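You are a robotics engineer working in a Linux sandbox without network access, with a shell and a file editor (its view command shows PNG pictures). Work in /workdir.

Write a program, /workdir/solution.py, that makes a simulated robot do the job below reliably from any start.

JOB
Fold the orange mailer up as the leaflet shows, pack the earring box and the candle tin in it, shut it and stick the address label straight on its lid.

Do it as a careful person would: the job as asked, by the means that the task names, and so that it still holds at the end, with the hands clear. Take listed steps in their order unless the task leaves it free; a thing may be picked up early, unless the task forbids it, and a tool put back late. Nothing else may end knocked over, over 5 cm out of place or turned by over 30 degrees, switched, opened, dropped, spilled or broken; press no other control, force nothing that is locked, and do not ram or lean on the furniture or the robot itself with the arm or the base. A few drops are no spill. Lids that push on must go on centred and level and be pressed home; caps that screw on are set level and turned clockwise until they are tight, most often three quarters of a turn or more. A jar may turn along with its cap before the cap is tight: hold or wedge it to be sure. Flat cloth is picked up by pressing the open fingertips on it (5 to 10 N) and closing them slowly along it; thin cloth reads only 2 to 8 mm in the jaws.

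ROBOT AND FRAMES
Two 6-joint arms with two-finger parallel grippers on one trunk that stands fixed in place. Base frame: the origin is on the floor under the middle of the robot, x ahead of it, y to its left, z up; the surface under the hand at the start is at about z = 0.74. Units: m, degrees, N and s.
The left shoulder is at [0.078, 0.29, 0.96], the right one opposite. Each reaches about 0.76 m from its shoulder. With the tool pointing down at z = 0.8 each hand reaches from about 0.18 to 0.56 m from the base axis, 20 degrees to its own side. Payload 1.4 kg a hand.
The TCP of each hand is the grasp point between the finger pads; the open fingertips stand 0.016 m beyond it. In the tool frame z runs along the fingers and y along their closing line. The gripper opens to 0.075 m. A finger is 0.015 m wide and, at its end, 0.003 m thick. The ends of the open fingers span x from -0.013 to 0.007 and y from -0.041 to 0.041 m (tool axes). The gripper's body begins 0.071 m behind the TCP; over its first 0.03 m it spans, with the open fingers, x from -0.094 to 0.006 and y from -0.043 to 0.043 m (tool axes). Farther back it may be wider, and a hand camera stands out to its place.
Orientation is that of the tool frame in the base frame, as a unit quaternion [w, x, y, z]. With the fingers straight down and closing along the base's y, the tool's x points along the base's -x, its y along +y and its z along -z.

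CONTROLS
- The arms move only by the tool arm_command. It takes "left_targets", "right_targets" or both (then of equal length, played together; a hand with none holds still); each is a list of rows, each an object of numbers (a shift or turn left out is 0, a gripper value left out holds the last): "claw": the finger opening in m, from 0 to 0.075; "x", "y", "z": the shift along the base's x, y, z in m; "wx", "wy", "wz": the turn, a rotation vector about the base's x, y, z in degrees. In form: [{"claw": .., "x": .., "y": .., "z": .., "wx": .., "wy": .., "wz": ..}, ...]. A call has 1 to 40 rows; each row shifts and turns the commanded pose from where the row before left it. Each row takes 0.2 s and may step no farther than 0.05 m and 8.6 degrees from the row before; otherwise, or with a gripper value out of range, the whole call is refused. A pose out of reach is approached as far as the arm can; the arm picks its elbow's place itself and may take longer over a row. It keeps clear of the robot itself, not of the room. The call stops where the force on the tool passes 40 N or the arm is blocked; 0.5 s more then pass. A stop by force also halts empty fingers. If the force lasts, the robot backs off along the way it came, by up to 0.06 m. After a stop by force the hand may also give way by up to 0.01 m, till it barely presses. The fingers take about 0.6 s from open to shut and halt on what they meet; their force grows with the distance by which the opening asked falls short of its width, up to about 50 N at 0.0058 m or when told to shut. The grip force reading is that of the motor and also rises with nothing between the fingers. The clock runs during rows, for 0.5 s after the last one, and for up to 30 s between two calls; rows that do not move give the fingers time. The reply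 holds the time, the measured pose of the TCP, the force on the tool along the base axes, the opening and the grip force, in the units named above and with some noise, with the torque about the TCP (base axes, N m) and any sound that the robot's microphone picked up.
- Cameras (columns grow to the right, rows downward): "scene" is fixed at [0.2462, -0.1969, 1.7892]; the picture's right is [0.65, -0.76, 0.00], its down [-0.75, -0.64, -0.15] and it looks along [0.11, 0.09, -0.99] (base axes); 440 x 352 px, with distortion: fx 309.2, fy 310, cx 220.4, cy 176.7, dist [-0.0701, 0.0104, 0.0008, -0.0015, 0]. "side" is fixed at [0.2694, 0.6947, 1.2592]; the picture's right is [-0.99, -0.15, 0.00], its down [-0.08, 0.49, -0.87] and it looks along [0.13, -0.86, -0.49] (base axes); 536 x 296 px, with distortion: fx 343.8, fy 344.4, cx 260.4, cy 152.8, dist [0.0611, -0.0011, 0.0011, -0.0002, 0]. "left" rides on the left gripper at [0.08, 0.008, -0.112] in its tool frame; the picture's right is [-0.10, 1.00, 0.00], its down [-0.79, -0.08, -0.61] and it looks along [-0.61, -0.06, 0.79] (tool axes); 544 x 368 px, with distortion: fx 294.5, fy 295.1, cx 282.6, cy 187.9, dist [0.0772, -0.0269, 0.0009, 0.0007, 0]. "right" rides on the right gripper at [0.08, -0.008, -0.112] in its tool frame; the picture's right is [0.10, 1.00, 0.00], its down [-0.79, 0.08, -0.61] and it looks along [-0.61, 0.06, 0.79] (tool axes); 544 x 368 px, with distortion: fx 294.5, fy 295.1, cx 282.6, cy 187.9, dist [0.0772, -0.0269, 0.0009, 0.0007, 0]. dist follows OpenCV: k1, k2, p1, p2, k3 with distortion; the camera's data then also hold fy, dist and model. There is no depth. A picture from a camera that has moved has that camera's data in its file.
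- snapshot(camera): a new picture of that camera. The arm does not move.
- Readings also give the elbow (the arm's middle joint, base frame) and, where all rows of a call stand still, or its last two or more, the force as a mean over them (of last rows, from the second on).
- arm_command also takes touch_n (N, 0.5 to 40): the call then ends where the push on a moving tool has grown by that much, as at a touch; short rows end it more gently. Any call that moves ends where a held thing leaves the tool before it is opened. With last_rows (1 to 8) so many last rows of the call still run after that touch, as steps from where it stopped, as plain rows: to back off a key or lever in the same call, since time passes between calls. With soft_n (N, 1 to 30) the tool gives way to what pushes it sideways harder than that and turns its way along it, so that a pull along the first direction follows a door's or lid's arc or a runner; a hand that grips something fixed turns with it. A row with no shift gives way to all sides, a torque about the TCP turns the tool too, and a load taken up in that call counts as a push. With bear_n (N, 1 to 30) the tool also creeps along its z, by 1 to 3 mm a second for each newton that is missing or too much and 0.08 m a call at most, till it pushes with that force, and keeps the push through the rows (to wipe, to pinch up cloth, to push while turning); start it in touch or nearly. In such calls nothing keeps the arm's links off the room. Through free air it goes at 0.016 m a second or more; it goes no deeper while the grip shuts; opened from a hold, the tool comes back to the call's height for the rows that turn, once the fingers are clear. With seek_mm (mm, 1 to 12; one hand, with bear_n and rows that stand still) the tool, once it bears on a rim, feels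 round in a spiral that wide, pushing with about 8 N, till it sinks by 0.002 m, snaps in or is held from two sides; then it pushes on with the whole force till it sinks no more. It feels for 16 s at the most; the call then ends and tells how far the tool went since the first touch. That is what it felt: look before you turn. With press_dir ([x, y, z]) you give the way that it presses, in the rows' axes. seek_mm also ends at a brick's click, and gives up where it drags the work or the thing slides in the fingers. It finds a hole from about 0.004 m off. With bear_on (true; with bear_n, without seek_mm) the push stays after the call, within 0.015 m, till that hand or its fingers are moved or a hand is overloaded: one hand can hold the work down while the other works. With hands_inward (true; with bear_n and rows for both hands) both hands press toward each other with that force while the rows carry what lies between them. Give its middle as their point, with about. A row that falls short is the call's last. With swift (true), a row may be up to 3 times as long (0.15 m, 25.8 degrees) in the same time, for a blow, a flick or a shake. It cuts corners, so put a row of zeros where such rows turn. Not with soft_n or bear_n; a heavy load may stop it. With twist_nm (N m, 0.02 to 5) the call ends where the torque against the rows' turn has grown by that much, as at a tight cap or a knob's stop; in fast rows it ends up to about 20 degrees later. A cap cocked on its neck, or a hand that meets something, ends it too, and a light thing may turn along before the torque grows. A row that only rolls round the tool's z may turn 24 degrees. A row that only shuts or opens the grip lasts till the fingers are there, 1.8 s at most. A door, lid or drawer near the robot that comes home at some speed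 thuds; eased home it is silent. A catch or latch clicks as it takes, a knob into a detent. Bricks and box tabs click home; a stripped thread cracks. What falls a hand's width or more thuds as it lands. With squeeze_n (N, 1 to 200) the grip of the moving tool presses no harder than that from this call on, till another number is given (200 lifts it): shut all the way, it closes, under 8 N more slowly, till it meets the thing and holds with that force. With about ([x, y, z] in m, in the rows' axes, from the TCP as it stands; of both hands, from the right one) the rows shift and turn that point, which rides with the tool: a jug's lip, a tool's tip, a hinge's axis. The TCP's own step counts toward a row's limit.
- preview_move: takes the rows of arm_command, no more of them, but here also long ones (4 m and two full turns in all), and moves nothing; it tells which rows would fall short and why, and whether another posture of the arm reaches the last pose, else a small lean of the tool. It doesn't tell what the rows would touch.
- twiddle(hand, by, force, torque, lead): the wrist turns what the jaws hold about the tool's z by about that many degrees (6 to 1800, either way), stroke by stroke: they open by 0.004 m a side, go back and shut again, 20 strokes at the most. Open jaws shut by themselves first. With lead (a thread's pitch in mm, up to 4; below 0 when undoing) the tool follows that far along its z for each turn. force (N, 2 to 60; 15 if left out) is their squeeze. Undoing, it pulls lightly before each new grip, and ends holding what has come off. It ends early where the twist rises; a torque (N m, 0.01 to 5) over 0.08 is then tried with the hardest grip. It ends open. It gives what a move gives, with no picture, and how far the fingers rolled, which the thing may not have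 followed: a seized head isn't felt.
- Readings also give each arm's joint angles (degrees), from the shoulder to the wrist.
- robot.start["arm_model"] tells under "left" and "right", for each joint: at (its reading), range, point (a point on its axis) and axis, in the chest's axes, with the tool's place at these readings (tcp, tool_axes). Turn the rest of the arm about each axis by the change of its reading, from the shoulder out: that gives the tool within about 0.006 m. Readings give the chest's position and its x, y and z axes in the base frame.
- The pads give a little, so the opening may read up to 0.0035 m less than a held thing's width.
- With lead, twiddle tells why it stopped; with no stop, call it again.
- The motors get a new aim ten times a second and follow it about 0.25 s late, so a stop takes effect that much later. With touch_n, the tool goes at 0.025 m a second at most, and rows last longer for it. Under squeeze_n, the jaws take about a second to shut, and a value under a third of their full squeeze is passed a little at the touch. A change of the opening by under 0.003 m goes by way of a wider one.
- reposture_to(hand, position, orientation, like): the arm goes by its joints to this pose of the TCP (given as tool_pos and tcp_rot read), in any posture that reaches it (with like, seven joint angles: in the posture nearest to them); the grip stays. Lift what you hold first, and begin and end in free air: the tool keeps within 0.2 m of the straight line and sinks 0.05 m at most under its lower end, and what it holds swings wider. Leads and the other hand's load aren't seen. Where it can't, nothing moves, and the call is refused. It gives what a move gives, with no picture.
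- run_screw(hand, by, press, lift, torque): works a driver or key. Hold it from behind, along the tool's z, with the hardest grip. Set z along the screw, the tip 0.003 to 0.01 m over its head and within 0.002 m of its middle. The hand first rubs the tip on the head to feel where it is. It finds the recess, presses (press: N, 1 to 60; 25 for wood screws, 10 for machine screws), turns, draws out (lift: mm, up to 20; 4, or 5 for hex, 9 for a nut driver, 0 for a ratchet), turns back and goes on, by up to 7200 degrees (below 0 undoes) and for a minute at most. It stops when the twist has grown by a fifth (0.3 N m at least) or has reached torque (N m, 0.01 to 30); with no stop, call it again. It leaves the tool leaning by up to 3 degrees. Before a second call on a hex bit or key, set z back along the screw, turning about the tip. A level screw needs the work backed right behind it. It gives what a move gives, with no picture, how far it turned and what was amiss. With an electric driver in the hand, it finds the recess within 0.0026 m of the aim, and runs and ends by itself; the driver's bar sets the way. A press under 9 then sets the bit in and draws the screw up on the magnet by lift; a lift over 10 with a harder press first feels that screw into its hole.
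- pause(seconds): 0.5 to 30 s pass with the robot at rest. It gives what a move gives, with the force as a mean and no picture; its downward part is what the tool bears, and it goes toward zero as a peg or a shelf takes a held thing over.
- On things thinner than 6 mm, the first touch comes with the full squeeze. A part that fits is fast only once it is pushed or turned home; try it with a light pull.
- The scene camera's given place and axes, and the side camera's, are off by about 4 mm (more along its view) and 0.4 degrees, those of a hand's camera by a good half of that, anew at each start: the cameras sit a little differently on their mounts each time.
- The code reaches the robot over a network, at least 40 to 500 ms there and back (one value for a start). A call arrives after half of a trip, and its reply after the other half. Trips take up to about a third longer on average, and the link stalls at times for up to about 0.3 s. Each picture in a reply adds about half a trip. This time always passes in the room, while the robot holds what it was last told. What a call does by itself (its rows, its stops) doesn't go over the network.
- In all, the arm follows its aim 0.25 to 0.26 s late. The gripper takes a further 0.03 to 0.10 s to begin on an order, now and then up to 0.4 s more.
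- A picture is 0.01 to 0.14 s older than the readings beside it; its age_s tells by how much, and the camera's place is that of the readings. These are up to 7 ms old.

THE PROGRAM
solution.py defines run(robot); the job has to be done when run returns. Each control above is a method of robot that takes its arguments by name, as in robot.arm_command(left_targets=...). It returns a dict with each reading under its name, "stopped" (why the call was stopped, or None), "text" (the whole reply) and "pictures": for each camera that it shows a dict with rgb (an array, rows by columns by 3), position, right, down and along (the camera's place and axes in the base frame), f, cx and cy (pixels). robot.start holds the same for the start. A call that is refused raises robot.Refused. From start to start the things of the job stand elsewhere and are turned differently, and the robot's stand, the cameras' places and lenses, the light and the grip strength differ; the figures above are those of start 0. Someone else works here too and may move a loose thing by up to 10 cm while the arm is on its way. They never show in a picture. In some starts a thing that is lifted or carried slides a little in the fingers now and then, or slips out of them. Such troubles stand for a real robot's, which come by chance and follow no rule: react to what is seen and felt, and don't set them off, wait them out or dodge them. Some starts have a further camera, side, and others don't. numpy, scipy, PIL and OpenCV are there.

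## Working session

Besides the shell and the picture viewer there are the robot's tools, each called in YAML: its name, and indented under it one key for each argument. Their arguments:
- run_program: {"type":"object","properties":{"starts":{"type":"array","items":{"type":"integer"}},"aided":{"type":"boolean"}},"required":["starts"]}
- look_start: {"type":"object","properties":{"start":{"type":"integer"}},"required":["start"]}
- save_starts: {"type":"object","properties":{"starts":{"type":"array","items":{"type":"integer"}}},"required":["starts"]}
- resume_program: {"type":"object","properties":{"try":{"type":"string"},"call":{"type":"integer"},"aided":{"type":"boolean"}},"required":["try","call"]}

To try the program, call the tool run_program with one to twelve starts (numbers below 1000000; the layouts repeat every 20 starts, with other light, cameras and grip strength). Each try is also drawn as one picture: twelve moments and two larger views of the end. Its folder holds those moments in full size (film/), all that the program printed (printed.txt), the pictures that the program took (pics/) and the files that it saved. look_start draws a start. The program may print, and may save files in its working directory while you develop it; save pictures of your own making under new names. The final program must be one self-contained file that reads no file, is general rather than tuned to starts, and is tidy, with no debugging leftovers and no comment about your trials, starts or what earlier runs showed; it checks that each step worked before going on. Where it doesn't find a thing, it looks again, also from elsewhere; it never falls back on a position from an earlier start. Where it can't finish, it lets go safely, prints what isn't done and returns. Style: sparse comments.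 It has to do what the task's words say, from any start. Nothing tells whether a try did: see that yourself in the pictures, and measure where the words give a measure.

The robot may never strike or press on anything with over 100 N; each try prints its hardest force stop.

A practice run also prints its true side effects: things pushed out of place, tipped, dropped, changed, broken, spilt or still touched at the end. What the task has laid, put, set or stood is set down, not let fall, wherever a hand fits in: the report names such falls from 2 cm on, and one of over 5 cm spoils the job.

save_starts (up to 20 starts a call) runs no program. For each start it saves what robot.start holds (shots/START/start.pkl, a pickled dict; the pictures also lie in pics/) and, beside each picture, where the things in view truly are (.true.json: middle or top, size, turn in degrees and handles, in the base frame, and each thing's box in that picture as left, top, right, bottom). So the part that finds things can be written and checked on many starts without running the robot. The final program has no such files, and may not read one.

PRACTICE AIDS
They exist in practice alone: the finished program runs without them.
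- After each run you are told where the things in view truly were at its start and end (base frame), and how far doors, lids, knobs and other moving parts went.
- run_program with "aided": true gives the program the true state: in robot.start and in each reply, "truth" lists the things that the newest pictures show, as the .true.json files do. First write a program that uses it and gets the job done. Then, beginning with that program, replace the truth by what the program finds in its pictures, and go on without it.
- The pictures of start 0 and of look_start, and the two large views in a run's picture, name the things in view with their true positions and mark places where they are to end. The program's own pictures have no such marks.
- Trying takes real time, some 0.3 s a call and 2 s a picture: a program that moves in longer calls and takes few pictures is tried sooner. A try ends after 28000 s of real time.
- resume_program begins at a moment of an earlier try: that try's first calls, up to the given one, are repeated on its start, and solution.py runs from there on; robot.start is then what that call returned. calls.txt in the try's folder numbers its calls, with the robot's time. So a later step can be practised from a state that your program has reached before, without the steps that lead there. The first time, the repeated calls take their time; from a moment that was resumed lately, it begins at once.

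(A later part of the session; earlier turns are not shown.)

View /workdir/v/a.png

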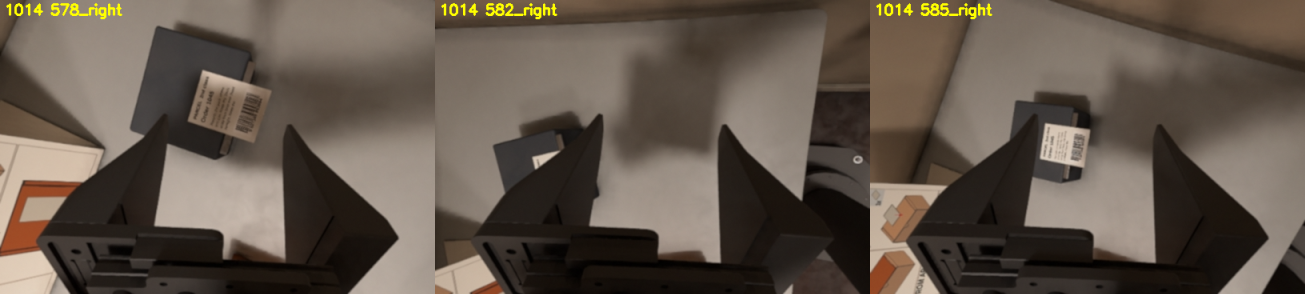

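```bash
cd /workdir && wc -l src/*.py && cat src/task.py
```

```text
    59 src/card.py
   500 src/core.py
   348 src/hands.py
   339 src/plan.py
   635 src/task.py
   470 src/vision.py
  2351 total
from plan import *

# ---------------------------------------------------------------- the job

SIDEWAYS, FACING = ((1, 0), (-1, 180)), -90
LABEL_X = 12
ASIDE = Way((215, -5, 52), tilt(0, 0, 40), 2, 1)


def flat(dip, camera, skew):
    """Jaws in a plane that dips toward +y, the camera to the left (+1) or right, the fingers skewed within the plane."""
    x = np.array([-camera, 0, 0.0])
    return rx(-dip) @ rz(skew) @ np.c_[x, np.cross(EYE[1], x), EYE[1]]


class Job(Planner):

    # ------------------------------------------------ back and front walls

    def press_down(self, pin, force):
        self.do(other=[pin.but(speed=30), pin.but(force=force, speed=60)])

    def lift_base(self):
        """Tips the base up about the back crease while the other hand holds the back wall down."""
        def arc(angle, radius, roll, claw, along=0, across=0, speed=150):
            y, z = polar(radius, angle)
            force = polar(along, -angle) + polar(across * min(1, angle / 15), 90 - angle)
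            return Way((30, 51.5 - y, z), tilt(-90, 0, roll), claw, -1, (0, *force), speed)

        pin, edge = Way((-20, 98, 3), tilt(-90, 0, -48), 2), arc(0, 172, 6, 72)
        under = arc(2, 178, 33, 62)
        lying = self.state['back'] < 5
        self.go(edge.by(z=50) if lying else under.by(z=70), pin.by(z=45))
        self.confirm()
        self.do([edge.by(z=9) if lying else under.by(z=20)], [pin.by(z=10)], settle=True)
        self.confirm()
        self.press_down(pin, (0, -4, -27))
        if lying:
            # the fingertip carries the edge up by friction, far enough to leave a gap under it
            self.do([edge.but(speed=30), edge.but(force=(0, 0, -3), speed=30), edge.by(y=13, force=(0, 0, -3), speed=40),
                     edge.by(y=13, force=(0, 4, -3), speed=60)])
            self.do([arc(0.5, 159, 6, 72, 5, 2.5, 40)]
                    + [arc(a, 159, 6 - a / 6, 72, 12, 2.5, 60) for a in (2, 5, 10, 15, 20, 28, 36)])
            self.do([arc(33, 159, 3, 72), arc(28, 188, 6, 72), arc(11, 188, 33, 62)])
        self.do([under.but(speed=100), arc(4, 138, 33, 62, 4, 2, 60)])
        self.do([arc(a, 139, 33, 48, np.interp(a, (15, 60), (3, 0)), 2.7, 100) for a in range(15, 110, 13)],
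                [pin.but(force=(0, -2, -18))])
        self.expect(back=106)
        self.do([arc(a, 139, 33, 48) for a in (90, 75, 60, 44)] + [arc(44, 139, 33, 48).back(65)])
        self.do(other=[pin.but(speed=100), pin.by(y=40, z=55)])
        self.expect(back=50)

    def crease_back(self):
        """Bends the back crease as far as it goes and keeps it there, so that it stays nearly square."""
        def arc(angle, push=0, speed=150):
            y, z = polar(135, angle)
            return Way((20, 51.5 - y, z + 5), tilt(-90, 0, 40), 2, 0, (0, *polar(push, 90 - angle)), speed)

        pin, start = Way((0, 245, 3), tilt(-90, 0, -25), 2), self.state['back']
        self.go(arc(start - 16).back(70), pin.by(z=45))
        self.confirm()
        self.do([arc(start - 16)], [pin.by(z=10)])
        self.confirm()
        self.press_down(pin, (0, 0, -15))
        self.do([arc(a, 2) for a in np.linspace(start, 142, 6)] + [arc(150, 2.5, 80)])
        self.wait(30)
        self.do([arc(a, 0, 200) for a in np.linspace(140, 64, 6)] + [arc(64).back(70)])
        self.do(other=[pin.but(speed=100), pin.by(y=15, z=60)])
        self.expect(back=82)

    def fold_front(self):
        """Pinches the raised front wall and rolls it over while laying the base back on the table."""
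        def grip(tip, bend, claw=0, depth=16, force=(0, 0), speed=70):
            R, t = fold({'front': bend}, *tipped(tip))['front']
            return Way(R @ (32, -51.5 - depth, 1.5) + t, R @ rz(-18) @ tilt(-90, 0, 90), claw, 0, (0, *force), speed)

        start = self.state['back'] * self.state['on_back'], self.state['front']
        self.go(grip(*start, 40, 85))
        self.confirm()
        self.do([grip(*start, 40, speed=80)], settle=True)
        self.do([grip(*start)], hold=3)
        self.pinched(self.roles()[0], 'front wall')
        self.expect(on_back=False, back=66, front=60)
        self.do([grip(a, b, force=polar(3.6 * (a < 60), -90 - a) + polar(4 * (20 < a < 60), -a))
                 for a, b in ((70, 2), (55, 7), (35, 33), (15, 73)) if a < start[0]] + [grip(0, 106, force=(0, -6.6))])
        self.wait(5)
        self.do([grip(0, 70, force=(0, -1), speed=100)])
        self.do([grip(0, 70, 50)], hold=3)
        self.do([grip(0, 70, 50, 95, speed=120)])

    # ------------------------------------------------ ears and side walls

    def hold_front(self, pitch=24):
        hold, over = self.take_front(-1, pitch)
        self.do(other=[hold.but(force=(0, 0, -14))])
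        self.confirm(self.roles()[0])
        return hold, over

    def fold_ears(self):
        """Pushes one side's two ears well past square, so that they spring back to it."""
        def back(e, push=0):
            x, y = polar(35, -e) + polar(7, 90 - e)
            R = lean(*[np.interp(e, (-15, 45, 90, 125, 155), v)
                       for v in ((0, -20, -40, -55, -60), (42, 42, 35, 30, 25), (0, -15, -20, -25, -30))])
            return Way((80 + x, 51.5 + y, 14), R, 2, 0, (*polar(push, -90 - e), 0), 80)

        def front(e, push=0):
            x, y = polar(35, e) + polar(7, e - 90)
            return Way((80 + x, -51.5 + y, 14), lean(-60, 30, np.interp(e, (0, 90, 155), (-15, -5, 0))), 2, 0,
                       (*polar(push, 90 + e), 0), 80)

        hold, sweep = self.hold_front(), (10, 45, 70, 90, 110, 125, 140, 155)
        self.go(back(-15).but(tip=(152, 80, 34)))
        self.do([back(-15).but(tip=(135, 74, 16), speed=100), back(-15)], settle=True)
        self.do([back(e, 3.2) for e in sweep])
        self.wait(3)
        self.do([back(120), back(80), back(55), back(55).but(tip=(140, 0, 37), speed=150)]
                + [front(-15).but(tip=tip, speed=150) for tip in ((155, -75, 37), (125, -75, 16))] + [front(-15)])
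        self.do([front(e, 3.2) for e in sweep])
        self.wait(3)
        self.do([front(120), front(80), front(55)]
                + [front(55).but(tip=tip, speed=150) for tip in ((145, -15, 37), (160, -15, 70))])
        self.expect(back_ear_=88, front_ear_=90, back=min(self.state['back'], 66))
        self.leave_front(*hold)

    def inner_way(self, wall, curl, force, claw, pitch=50, roll=15, y=34, speed=60):
        """A fingertip pushing on the side flap's inner wall."""
        R, t = fold({'outer+': wall, 'top+': curl / 2, 'inner+': curl / 2})['inner+']
        return Way(R @ (188, y, -1.5) + t + (0, 0, 2), tilt(0, pitch, roll), claw, 1, force * R[:, 2], speed)

    def bend_side(self, hold):
        """Raises the front of the mailer to get a finger under the side flap, and gives the flap a first bend."""
        def chord(angle, length, along, across):
            (x, z), (fx, fz) = polar(length, angle), polar(-along, angle) + polar(across, angle + 90)
            return Way((83.2 + x, -30, z - 10), tilt(0, 0, 24), 2, 1, (fx, 0, fz), 50)

        edge, push = Way((216, -30, 5), tilt(0, 0, 24), 2, 1, speed=60), self.inner_way
        self.go(edge.by(z=28))
        self.do([edge.by(z=9), edge], [hold.but(speed=100), hold.by(z=27)])
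        self.do([edge.by(x=-12, z=-1, force=(-3, 0, 0), speed=50)])
        self.do([chord(10, 120, 4, 1), chord(14, 119, 4.5, 1.5)], [hold, hold.but(force=(0, 0, -14))])
        self.do([chord(25, 118, 4, 2), chord(38, 117, 3, 2.4),
                 push(50, 20, 2.5, 2, 15, 22, -20), push(70, 20, 2.5, 2, 30, 15, -5)])
        self.do([push(50, 10, 0, 2, 15, 22, -5, 150), push(25, 0, 0, 2, 0, 30, -5, 150), ASIDE])
        self.expect(outer_=38, top_=3, inner_=3)

    def right_back(self):
        """Pushes the back wall upright, or else its ear would prop the side wall's top."""
        lid = ASIDE.but(finger=0)
        self.do([lid.but(tip=tip) for tip in ((205, 90, 82), (160, 125, 92))]
                + [lid.but(tip=tip, speed=100) for tip in ((108, 118, 92), (108, 75, 102))]
                + [lid.but(tip=(108, 56, 102), force=(0, -1, 0), speed=60)])
        self.wait(2)
        self.do([lid.but(tip=(108, 80, 102), speed=60), lid.but(tip=(165, 85, 97)), lid.but(tip=(215, 70, 72)), ASIDE])
        self.expect(back=81)

    def roll_side(self):
        """Rolls a side flap over the ears and presses its tab into the slot."""
        def prop(wall, force, pitch, roll, speed=60):
            x, z = polar(42, wall) + polar(2, wall - 90)
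            fx, fz = polar(force, wall + 90)
            return Way((83.2 + x, 34, z), tilt(0, pitch, roll), 66, -1, (fx, 0, fz), speed)

        def astride(x, z, roll, claw, force=0, speed=50):
            return Way((x, 37, z), tilt(0, 52, roll), claw, 0, (0, 0, -force), speed)

        hold, push = self.hold_front(), self.inner_way
        before = self.state
        if self.angle('outer_') < 15 and self.angle('top_') + self.angle('inner_') < 50:
            self.bend_side(hold[0])
        else:
            self.go(ASIDE)
        if self.state['back'] < 86:
            self.right_back()
        self.look(self.roles()[0], before=before, loose=('outer_', 'top_', 'inner_'))
        if self.angle('outer_') < 15:
            raise Trouble('the side flap has not come up')
        if self.angle('top_') + self.angle('inner_') > 50:
            self.do([prop(35, 0, 30, 48, 150).by(x=50), prop(35, 0, 30, 48), prop(60, 2, 36, 44), prop(90, 3.5, 45, 36)])
        else:
            self.do([push(25, 0, 0, 2, 35, 30, speed=150), push(50, 10, 1, 2, 42, 22, speed=100), push(70, 20, 2.5, 20),
                     push(80, 22, 3, 40), push(90, 26, 3.5, 56), push(90, 65, 4, 56), push(90, 95, 4, 56)])
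        self.text = ''
        self.do([push(90, 115, 3, 56), astride(43, 32, 10, 50).but(finger=1, force=(0, 0, -3))])
        self.do([astride(62, 31, 6, 38, 1.5), astride(68, 30, 4, 27), astride(77, 27, 1, 15)])
        # the gripper's body presses the wall's top while the jaws bring the tab over its slot
        press = partial(astride, 79, 14, 0, speed=40)
        self.do([press(15, 4)], contact=HEEL)
        for claw, force in ((9, 3), (8.4, 1), (7.8, 0), (7, -2), (6.3, -3), (5.5, -4)):
            self.do([press(claw, force)], hold=2, contact=HEEL)
            self.do([press(claw, 22)], hold=2, contact=HEEL, firm=True)
            self.do([press(13, 22)], hold=2, contact=HEEL, firm=True)
            if self.clicked():
                break
        self.do([press(13).by(z=3), press(32).by(z=3)], hold=1, contact=HEEL)
        self.do([Way((80, -20, 85), tilt(0, 35), 32, speed=120)])
        self.expect(outer_=90, top_=88, inner_=92, back=87)
        self.leave_front(*hold)
        self.clicked()

    def clicked(self):
        """Whether the side wall's tab has been heard to go home."""
        if self.tape is None and 'click' in self.text:
            self.locked.add(self.s)
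        return self.tape is not None or self.s in self.locked

    def seat_side(self):
        """Presses a rolled wall's top, which drives its tab home."""
        top = Way((78, -8, 60), lean(-52, -3, -22), 2)
        self.park(self.roles()[1])
        self.go(top.by(z=40))
        self.confirm()
        self.do([top.by(z=10, speed=80)], settle=True)
        self.text = ''
        self.do([top.but(speed=25), top.but(force=(0, 0, -22), speed=40)], hold=2)
        self.do([top.by(z=2, speed=80), top.by(6, -10, 40)])
        self.clicked()
        self.expect(top_=90, inner_=90)

    # ------------------------------------------------ goods

    def lowering(self, x):
        """The left or right hand's way down into the mailer."""
        return Way((x, 1, 8), tilt(0, 27), 56)

    def reach_in(self):
        for x in (-30, 30):
            self.do([self.lowering(x).by(y=-20, z=90), self.lowering(x)])

    def inside(self, pose):
        R, t = place(pose_of(self.state))
        local = (place(pose)[1] - t) @ R
        return local[0] if within(local, 130, 80) else None

    def pack(self, name):
        for _ in range(5):
            try:
                self.fetch(name, 2)
                hand = self.grips_on(name, (25,))[0][1]
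                self.arrange([self.reach_in], [(-SIDE[hand], FACING)])
                grip = next(option[1:] for option in self.grips_on(name, (25,)) if option[1] == hand)
                down = self.lowering(-np.copysign(30, sum(self.packed.values()) - 1)).moved(*place(pose_of(self.state)))
                over = down.but(claw=0).by(*rz(self.state['yaw']) @ (0, -14, 80))
                self.pick(name, *grip)
                self.fly({hand: over}, 12)
                self.play_ways({hand: [down.by(z=60, claw=0, speed=100)]})
                self.put(name, hand, down)
                self.inspect()
                self.seek(name, [self.view(hand)])
            except Trouble as trouble:
                self.recover(trouble)
                self.inspect()
                self.seek(name)
            x = self.inside(self.things[name])
            if x is not None:
                self.packed[name] = x
                del self.things[name]
                return
        raise Trouble(f'the {name} could not be packed')

    # ------------------------------------------------ lid

    def needed(self, way):
        """The force that a crease calls for, read from how far the fingertip lags behind this waypoint."""
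        hand, push = self.roles()[0], norm(way.force)
        if self.tape is not None:
            return push
        arm, way = self.arms[hand], self.placed(hand, way)
        missing = (way.tip - arm.tip()) @ way.force / push / arm.softness(arm.aim, way.force / push)
        return push + 0.7 * (missing + 0.2 * (push + missing))

    def fold_flap(self):
        """One hand holds the lid upright through its flat wing, the other cranks the tuck flap over."""
        def crank(e, push=0):
            R = lean(*[np.interp(e, (-20, 45, 90, 125, 155), v)
                       for v in ((-70, -70, -70, -60, -60), (60, 55, 45, 45, 45), (5, 0, -5, -25, -38))])
            return Way((25, *(polar(43, 90 + e) + polar(5, e) + (53, 162))), R, 2, 0, (0, *polar(push, 180 + e)), 70)

        (hand, holder), hold = self.roles(), Way((-42, 53, 120), tilt(90, -50), 0, speed=60)
        lid = hold.but(tip=(-42, 51.5 + 122 / np.tan(np.radians(self.state['back'] + self.state['lid'] / 2)), 120), claw=40)
        self.go(other=lid.back(105))
        self.confirm()
        self.do(other=[lid.back(30, speed=120), lid], settle=True)
        self.grips[holder] = pose_of(self.state)
        self.do(other=[lid.but(claw=0)], hold=3)
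        self.pinched(holder, 'lid')
        self.do(other=[hold])
        self.expect(back=89, lid=0)
        self.confirm(hand)
        self.go(crank(-20).but(tip=(110, 85, 240)))
        self.do([crank(-16)], settle=True)
        push = 8.5
< truncated lines 301-361 >
...=(0, 0, -5), speed=40)])
        swing = ((0, 16, (-0.5, -7), 0), (12, 20, (0.5, -7.5), 0), (25, 23, (2, -6.5), 0), (40, 26, (2.3, -5), 10),
                 (52, 26, (2.3, -4.2), 22), (60, 26, (2.3, -3.7), 30), (68, 26, (2, -3.2), 36))
        for way in [vee(a, reach, 26, force, roll) for a, reach, force, roll in swing if a >= min(start, 68)]:
            self.do([way])
            lag = (self.arms[hand].tip(-self.s) - self.placed(hand, way).tip) @ rz(self.state['yaw'])
            if self.tape is None and lag[1] + lag[2] > 36:
                raise Trouble('the lid does not follow the fingers')
        self.expect(lid=165 - self.state['back'], flap=100, **{'wing+': 90, 'wing-': 90})
        self.do([vee(70, 26, 50, (0, -4), 25)], hold=1)
        self.look(holder, before=dict(self.state, flap=70), loose=('lid',))
        if self.state['flap'] < 82:
            raise Trouble('the tuck flap has not gone in')
        self.do(other=[top.but(speed=60), top.by(x=-25, z=35)])
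        self.grips = {}
        self.do([vee(80, 26, 56, (0, -5), 5), vee(88, 26, 56, (0, -6), -10), vee(91, 26, 56, (0, -10), -15)])
        self.wait(10)
        self.do([vee(88, 26, 56, roll=-15), vee(88, 26, 56, roll=-15).but(tip=(0, -25, 120))])
        self.expect(lid=178 - self.state['back'], flap=90)

    def square_up(self):
        """Squeezes front and back wall upright, so that the flap binds, and holds the lid down while its crease sets."""
        press, push = Way((-22, -15, 60), tilt(-90, 35), 2), Way((42, -56, 44), tilt(20, 42), 2)
        self.go(push.by(y=-35, z=22), press.by(x=-15, z=50))
        self.confirm()
        self.do([push.by(y=-18, speed=80)], [press.by(z=24, speed=80)], settle=True)
        self.press_down(press, (0, 0, -16))
        self.do([push.but(speed=25)])
        self.do([push.by(y=2, force=(0, 6.5, 0), speed=30)], [press.by(y=-4, force=(0, -7.5, -16), speed=30)], hold=8)
        self.do([push.by(y=-6, speed=50), push.by(y=-35, z=22)], [press.by(y=-4, force=(0, -1, -14), speed=50)])
        self.wait(30)
        self.do(other=[press.by(y=-4, speed=60), press.by(y=-4, z=45, speed=100)])
        self.expect(front=89, back=90, lid=91, flap=88)

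    def lid_gap(self):
        """How far the lid's front stands up over the walls, from the outline that a hand sees from low beside the mailer."""
        (R, t), gaps = place(pose_of(self.state)), []
        for hand in HANDS:
            if self.watch((300, 400), **{hand: (t + (0, 0, 60), R @ (SIDE[hand], 0, -0.3))}):
                view = self.view(hand)
                shut = dict(self.state, lid=181 - self.state['back'])
                axes, origin = place(pose_of(fit([view], shut, dict(x=8, y=8, yaw=4, front=3), (14, 9, 5, 3, 2))[0]))
                columns = np.array([[(72 * SIDE[hand], y, z) for z in np.arange(56, 100, 0.25)] for y in (-40, 40)])
                votes = view.at(view.vote, view.project(columns @ axes.T + origin), 0)
                card = [np.r_[0, np.flatnonzero(row > 0) / 4] for row in votes]
                # the label may lie across the card in this view
                front, rear = [heights[np.argmax(np.diff(heights, append=np.inf) > 18)] for heights in card]
                if rear > 3:
                    gaps.append(max(front - rear, rear - 16))
                if gaps and gaps[-1] < 2:
                    break
        return min(gaps, default=100 * np.sin(np.radians(178 - self.state['back'] - self.state['lid'])))

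    # ------------------------------------------------ label

    def label_grips(self):
        """The tool's axes that can take the label off the printer, the flattest first."""
        arm, options = self.arms['right'], []
        for grip in product((40, 48, 56), (-1, 1), range(-32, 33, 8)):
            ways = [Way(tip, flat(*grip), 22).moved(*place(self.things[LABEL])) for tip in ((0, -24, 76), (0, -70, 110))]
            joints, rooms = zip(*[arm.inverse(w.p, w.R, False) for w in ways])
            bodies = [arm.body(q, 22) for q in joints]
            gaps = [min(gap(body, TRUNK_BOXES), self.room.gaps(*body)[2 * len(BLADE):].min()) for body in bodies]
            margin = min(2 * min(rooms), min(gaps) + 6)
            options.append((min(margin, 18) - 0.6 * abs(grip[0] - 48) - grip[1] - 0.2 * abs(grip[2]), grip))
        return [grip for _, grip in sorted(options, reverse=True)]

    def take_label(self, jaws):
        """Pinches the end that overhangs the printer's peel bar and draws the label off."""
        def there(*ways):
            return {'right': [way.moved(rz(pose[2]), middle) for way in ways]}

        self.watch((200, 270), right=(place(self.things[LABEL])[1] + (0, 0, LABEL_HEIGHT), (0.15, 0, -1)))
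        self.seek(LABEL, [self.view('right')])
        pose, grip = self.things[LABEL], Way((0, -25, 1), flat(*jaws), 22, speed=40)
        middle = np.r_[pose[:2], LABEL_HEIGHT]
        self.fly({'right': there(grip.by(y=-42, z=34))['right'][0]})
        self.play_ways(there(grip.by(y=-26, z=3, speed=80)), settle=True)
        view = self.view('right')
        pose, drop = hug(view, view.rgb[..., 0] / 90, block(56, 76, LABEL_HEIGHT), np.r_[pose, 0])
        if drop < 0.4 or abs(pose[3]) > 7:
            raise Moved('the label is not in front of the fingers')
        middle = np.r_[pose[:2], LABEL_HEIGHT]
        middle += pose[3] / 100 * (middle - view.p)
        self.play_ways(there(grip.by(y=-18), grip), settle=True)
        self.play_ways(there(grip.by(y=2, z=5, claw=13, speed=20)), hold=1)
        self.play_ways(there(grip.by(y=2.5, z=6, claw=0)), hold=4, squeeze_n=6, firm=True)
        self.play_ways(there(*[grip.by(0, y, z, claw=0, speed=speed) for y, z, speed in (
            (2, 6, 2), (-19, 9, 30), (-44, 25, 30), (-46, 60, 60))]), squeeze_n=200)
        view = self.view('right')
        left, drop = hug(view, view.rgb[..., 0] / 90, block(56, 76, LABEL_HEIGHT), pose)
        if drop > 0.6 and norm((left - pose)[:2]) < 8:
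            raise Trouble('the label is still on the printer')

    def label_way(self, jaws, angle, radius=63, claw=0, speed=30):
        """The jaws on an arc about the place of the label's far end."""
        return Way((LABEL_X, *(polar(radius, 180 - angle) + (40, 60))), flat(*jaws), claw, speed=speed)

    def label_turn(self, jaws):
        """How far the label has turned in the jaws, as the left hand sees it over the lid; None if it is not there."""
        self.go(self.label_way(jaws, jaws[0]).by(x=-22, z=25))
        axes = rz(self.state['yaw']) @ rx(-jaws[0])
        plane = axes, self.arms['right'].tip() + 25 * axes[:, 1]
        if not self.watch((220, 300), left=(plane[1], (-0.1, -0.3, -1))):
            return 0
        self.confirm('left')
        view = self.view('left')
        pose, drop = max((hug(view, -view.orange / 0.15, block(56, 76, 0), np.array([0, 0, spin]), plane)
                          for spin in range(-32, 33, 16)), key=second)
        return pose[2] + wrap(heading(axes[:, 0]) - self.state['yaw']) if drop > 0.25 else None

    def lay_label(self, jaws):
        """Touches the label's far end to the lid and lays the rest down from there."""
        arc = partial(self.label_way, jaws)
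        thumb, dip = Way((LABEL_X - 5, 27, 60), tilt(-100, 38), 2), jaws[0]
        self.go(arc(dip).by(z=30), thumb.by(-85, 0, 55))
        self.confirm()
        self.do([arc(dip).by(z=12, speed=60)], settle=True)
        self.confirm()
        self.arms['right'].load = None
        self.do([arc(dip - 2, speed=20)] + [arc(a, 62 + (a < 20)) for a in np.linspace(dip - 12, 6, 4)])
        self.do(other=[thumb.by(z=15, speed=80), thumb.but(speed=30), thumb.but(force=(0, 0, -6), speed=40)], hold=2)
        self.do([arc(6, claw=12)], hold=3)
        # the lower finger rises as soon as it is out from under the label, or it would hook the front wall
        self.do([arc(6, claw=12, speed=speed).by(*shift) for shift, speed in (
            ((0, -15, 1), 20), ((0, -21, 8), 25), ((0, -40, 27), 50), ((40, -57, 55), 100))])
        dabs = [thumb.but(tip=(LABEL_X + x, y, 60)) for x, y in ((0, 0), (0, -28), (-18, -28), (18, -28), (18, 28), (-18, 28))]
        self.do(other=[thumb.by(z=10, speed=80)] + [way for dab in dabs for way in (
            dab.by(z=8, speed=100), dab.but(force=(0, 0, -6), speed=50), dab.by(z=8, speed=80))] + [thumb.by(-45, -15, 50)])

    def stick_label(self):
        jaws, arm, taken, released = self.label_grips()[0], self.arms['right'], False, False
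        for _ in range(7):
            try:
                if not taken:
                    self.arrange([partial(self.lay_label, jaws)], [(1, FACING)])
                    self.take_label(jaws)
                    taken, released = True, False
                arm.load = dict(ahead=50, radius=40, width=0)
                spin = self.label_turn(jaws)
                if spin is None and released:
                    # not in the hand: it lies on a lid that has risen, or still on the printer
                    taken, arm.load = False, None
                    self.keep_shut()
                else:
                    square = (*jaws[:2], jaws[2] - spin * (abs(spin) > 6)) if spin else jaws
                    self.go(self.label_way(square, jaws[0]).by(z=30))
                    self.lay_label(square)
            except Trouble as trouble:
                self.recover(trouble)
            self.inspect()
            released = (taken or released) and not arm.load
            if released and self.label_skew() is not None:
                return
        raise Trouble('the label could not be stuck on')

    def label_skew(self):
        """The label's turn on the lid; None if it is not seen there."""
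        R, t = place(pose_of(self.state))
        expected = np.r_[(R @ (LABEL_X, 4, 0) + t)[:2], self.state['yaw']]
        pose, drop = max((hug(view, -view.orange / 0.15, block(56, 76, 60), expected)
                          for view in map(self.view, HANDS)), key=second)
        return wrap(pose[2] - expected[2]) if drop > 0.45 else None

    # ------------------------------------------------ order of work

    def attempt(self, stage, plans, done, then=(), tries=4):
        """Carries out a stage until the pictures show that it has worked."""
        while tries > 0:
            if self.state['on_back'] and plans is not SIDEWAYS:
                self.raise_front()
            before, moved = None, False
            try:
                self.arrange([stage, *then], plans)
                before = self.state
                stage()
            except Trouble as trouble:
                self.doubt = before
                self.recover(trouble)
                moved = isinstance(trouble, Moved)
                if before and not moved:
                    self.state = posed(self.rehearse(self.s, stage, state=before)[1], pose_of(self.state))
            self.inspect(before)
            if before and not moved and done():
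                return
            tries -= 0.4 if moved else 1
        if not done():
            raise Trouble('the mailer has not taken the fold')

    def prepare(self):
        self.survey()
        for name in GOODS:
            self.fetch(name, -40)

    def raise_back(self):
        self.attempt(self.lift_base, SIDEWAYS, lambda: self.state['back'] > 35, (self.crease_back, self.fold_front), 6)

    def set_back(self):
        self.attempt(self.crease_back, SIDEWAYS, lambda: self.state['back'] > 75)

    def raise_front(self):
        self.attempt(self.fold_front, SIDEWAYS, lambda: self.state['front'] > 42 and not self.state['on_back'])

    def turn_ears(self, s):
        self.attempt(self.fold_ears, [(s, FACING)], lambda: min(self.angle('back_ear_'), self.angle('front_ear_')) > 62)

    def raise_side(self, s):
        self.attempt(self.roll_side, [(s, FACING)], lambda: s in self.locked or self.angle('outer_') > 80)

    def lock_side(self, s):
        for _ in range(3):
            self.attempt(self.seat_side, [(s, FACING)], lambda: True)
            if s in self.locked:
                return
            self.raise_side(s)
        raise Trouble('the side wall has not clicked home')

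    def bend_flap(self):
        self.attempt(self.fold_flap, [(1, FACING), (-1, FACING)], lambda: self.state['flap'] > 62)

    def bend_wing(self, s):
        self.attempt(self.fold_wing, [(s, FACING)], lambda: self.angle('wing_') > 89)

    def close(self):
        def then():
            side, self.s = self.s, 1
            self.square_up()
            self.lay_label(self.label_grips()[0])
            self.s = side

        for failures in range(4):
            for s, name in ((1, 'wing+'), (-1, 'wing-')):
                if self.state['lid'] < 25 and (self.state[name] < 88 or failures and self.state[name] < 99):
                    self.bend_wing(s)
            self.attempt(self.shut_lid, [(-1, FACING), (1, FACING)], lambda: True, [then])
            if self.state['back'] + self.state['lid'] > 160:
                return
        raise Trouble('the lid has not shut')

    def square(self):
        for allowed in (2.5, 4, 5, 6):
            self.attempt(self.square_up, [(1, FACING), (-1, FACING)], lambda: True)
            if self.lid_gap() < allowed:
                return
        raise Trouble('the lid does not stay shut')

    def keep_shut(self):
        if self.lid_gap() > 2.5:
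            self.square()

    def check_label(self):
        self.inspect()
        skew = self.label_skew()
        if skew is None or abs(skew) > 8:
            raise Trouble('the label is not seen lying straight on the lid')

    def chores(self):
        sides = (('right', 1), ('left', -1))
        return [('finding the things', self.prepare), ('raising the back wall', self.raise_back),
                ('creasing the back wall', self.set_back), ('the front wall', self.raise_front),
                *[(f'the {name} ears', partial(self.turn_ears, s)) for name, s in sides],
                *[(f'the {name} side wall', partial(self.raise_side, s)) for name, s in sides],
                *[(f'locking the {name} side wall', partial(self.lock_side, s)) for name, s in sides],
                *[(f'packing the {name}', partial(self.pack, name)) for name in GOODS],
                ('the tuck flap', self.bend_flap), *[(f'the {name} lid wing', partial(self.bend_wing, s)) for name, s in sides],
                ('shutting the lid', self.close), ('pressing the lid home', self.square),
                ('the address label', self.stick_label), ('keeping the lid shut', self.keep_shut),
                ('checking the label', self.check_label), ('clearing the hands', partial(self.park, *HANDS))]


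def run(robot):
    job = Job(robot)
    chores = job.chores()
    try:
        while chores:
            chores[0][1]()
            del chores[0]
        print('Done.')
    except Trouble as trouble:
        job.recover(trouble)
        print('Not done:', ', '.join(name for name, _ in chores))
        with suppress(Trouble):
            job.park(*HANDS)
```

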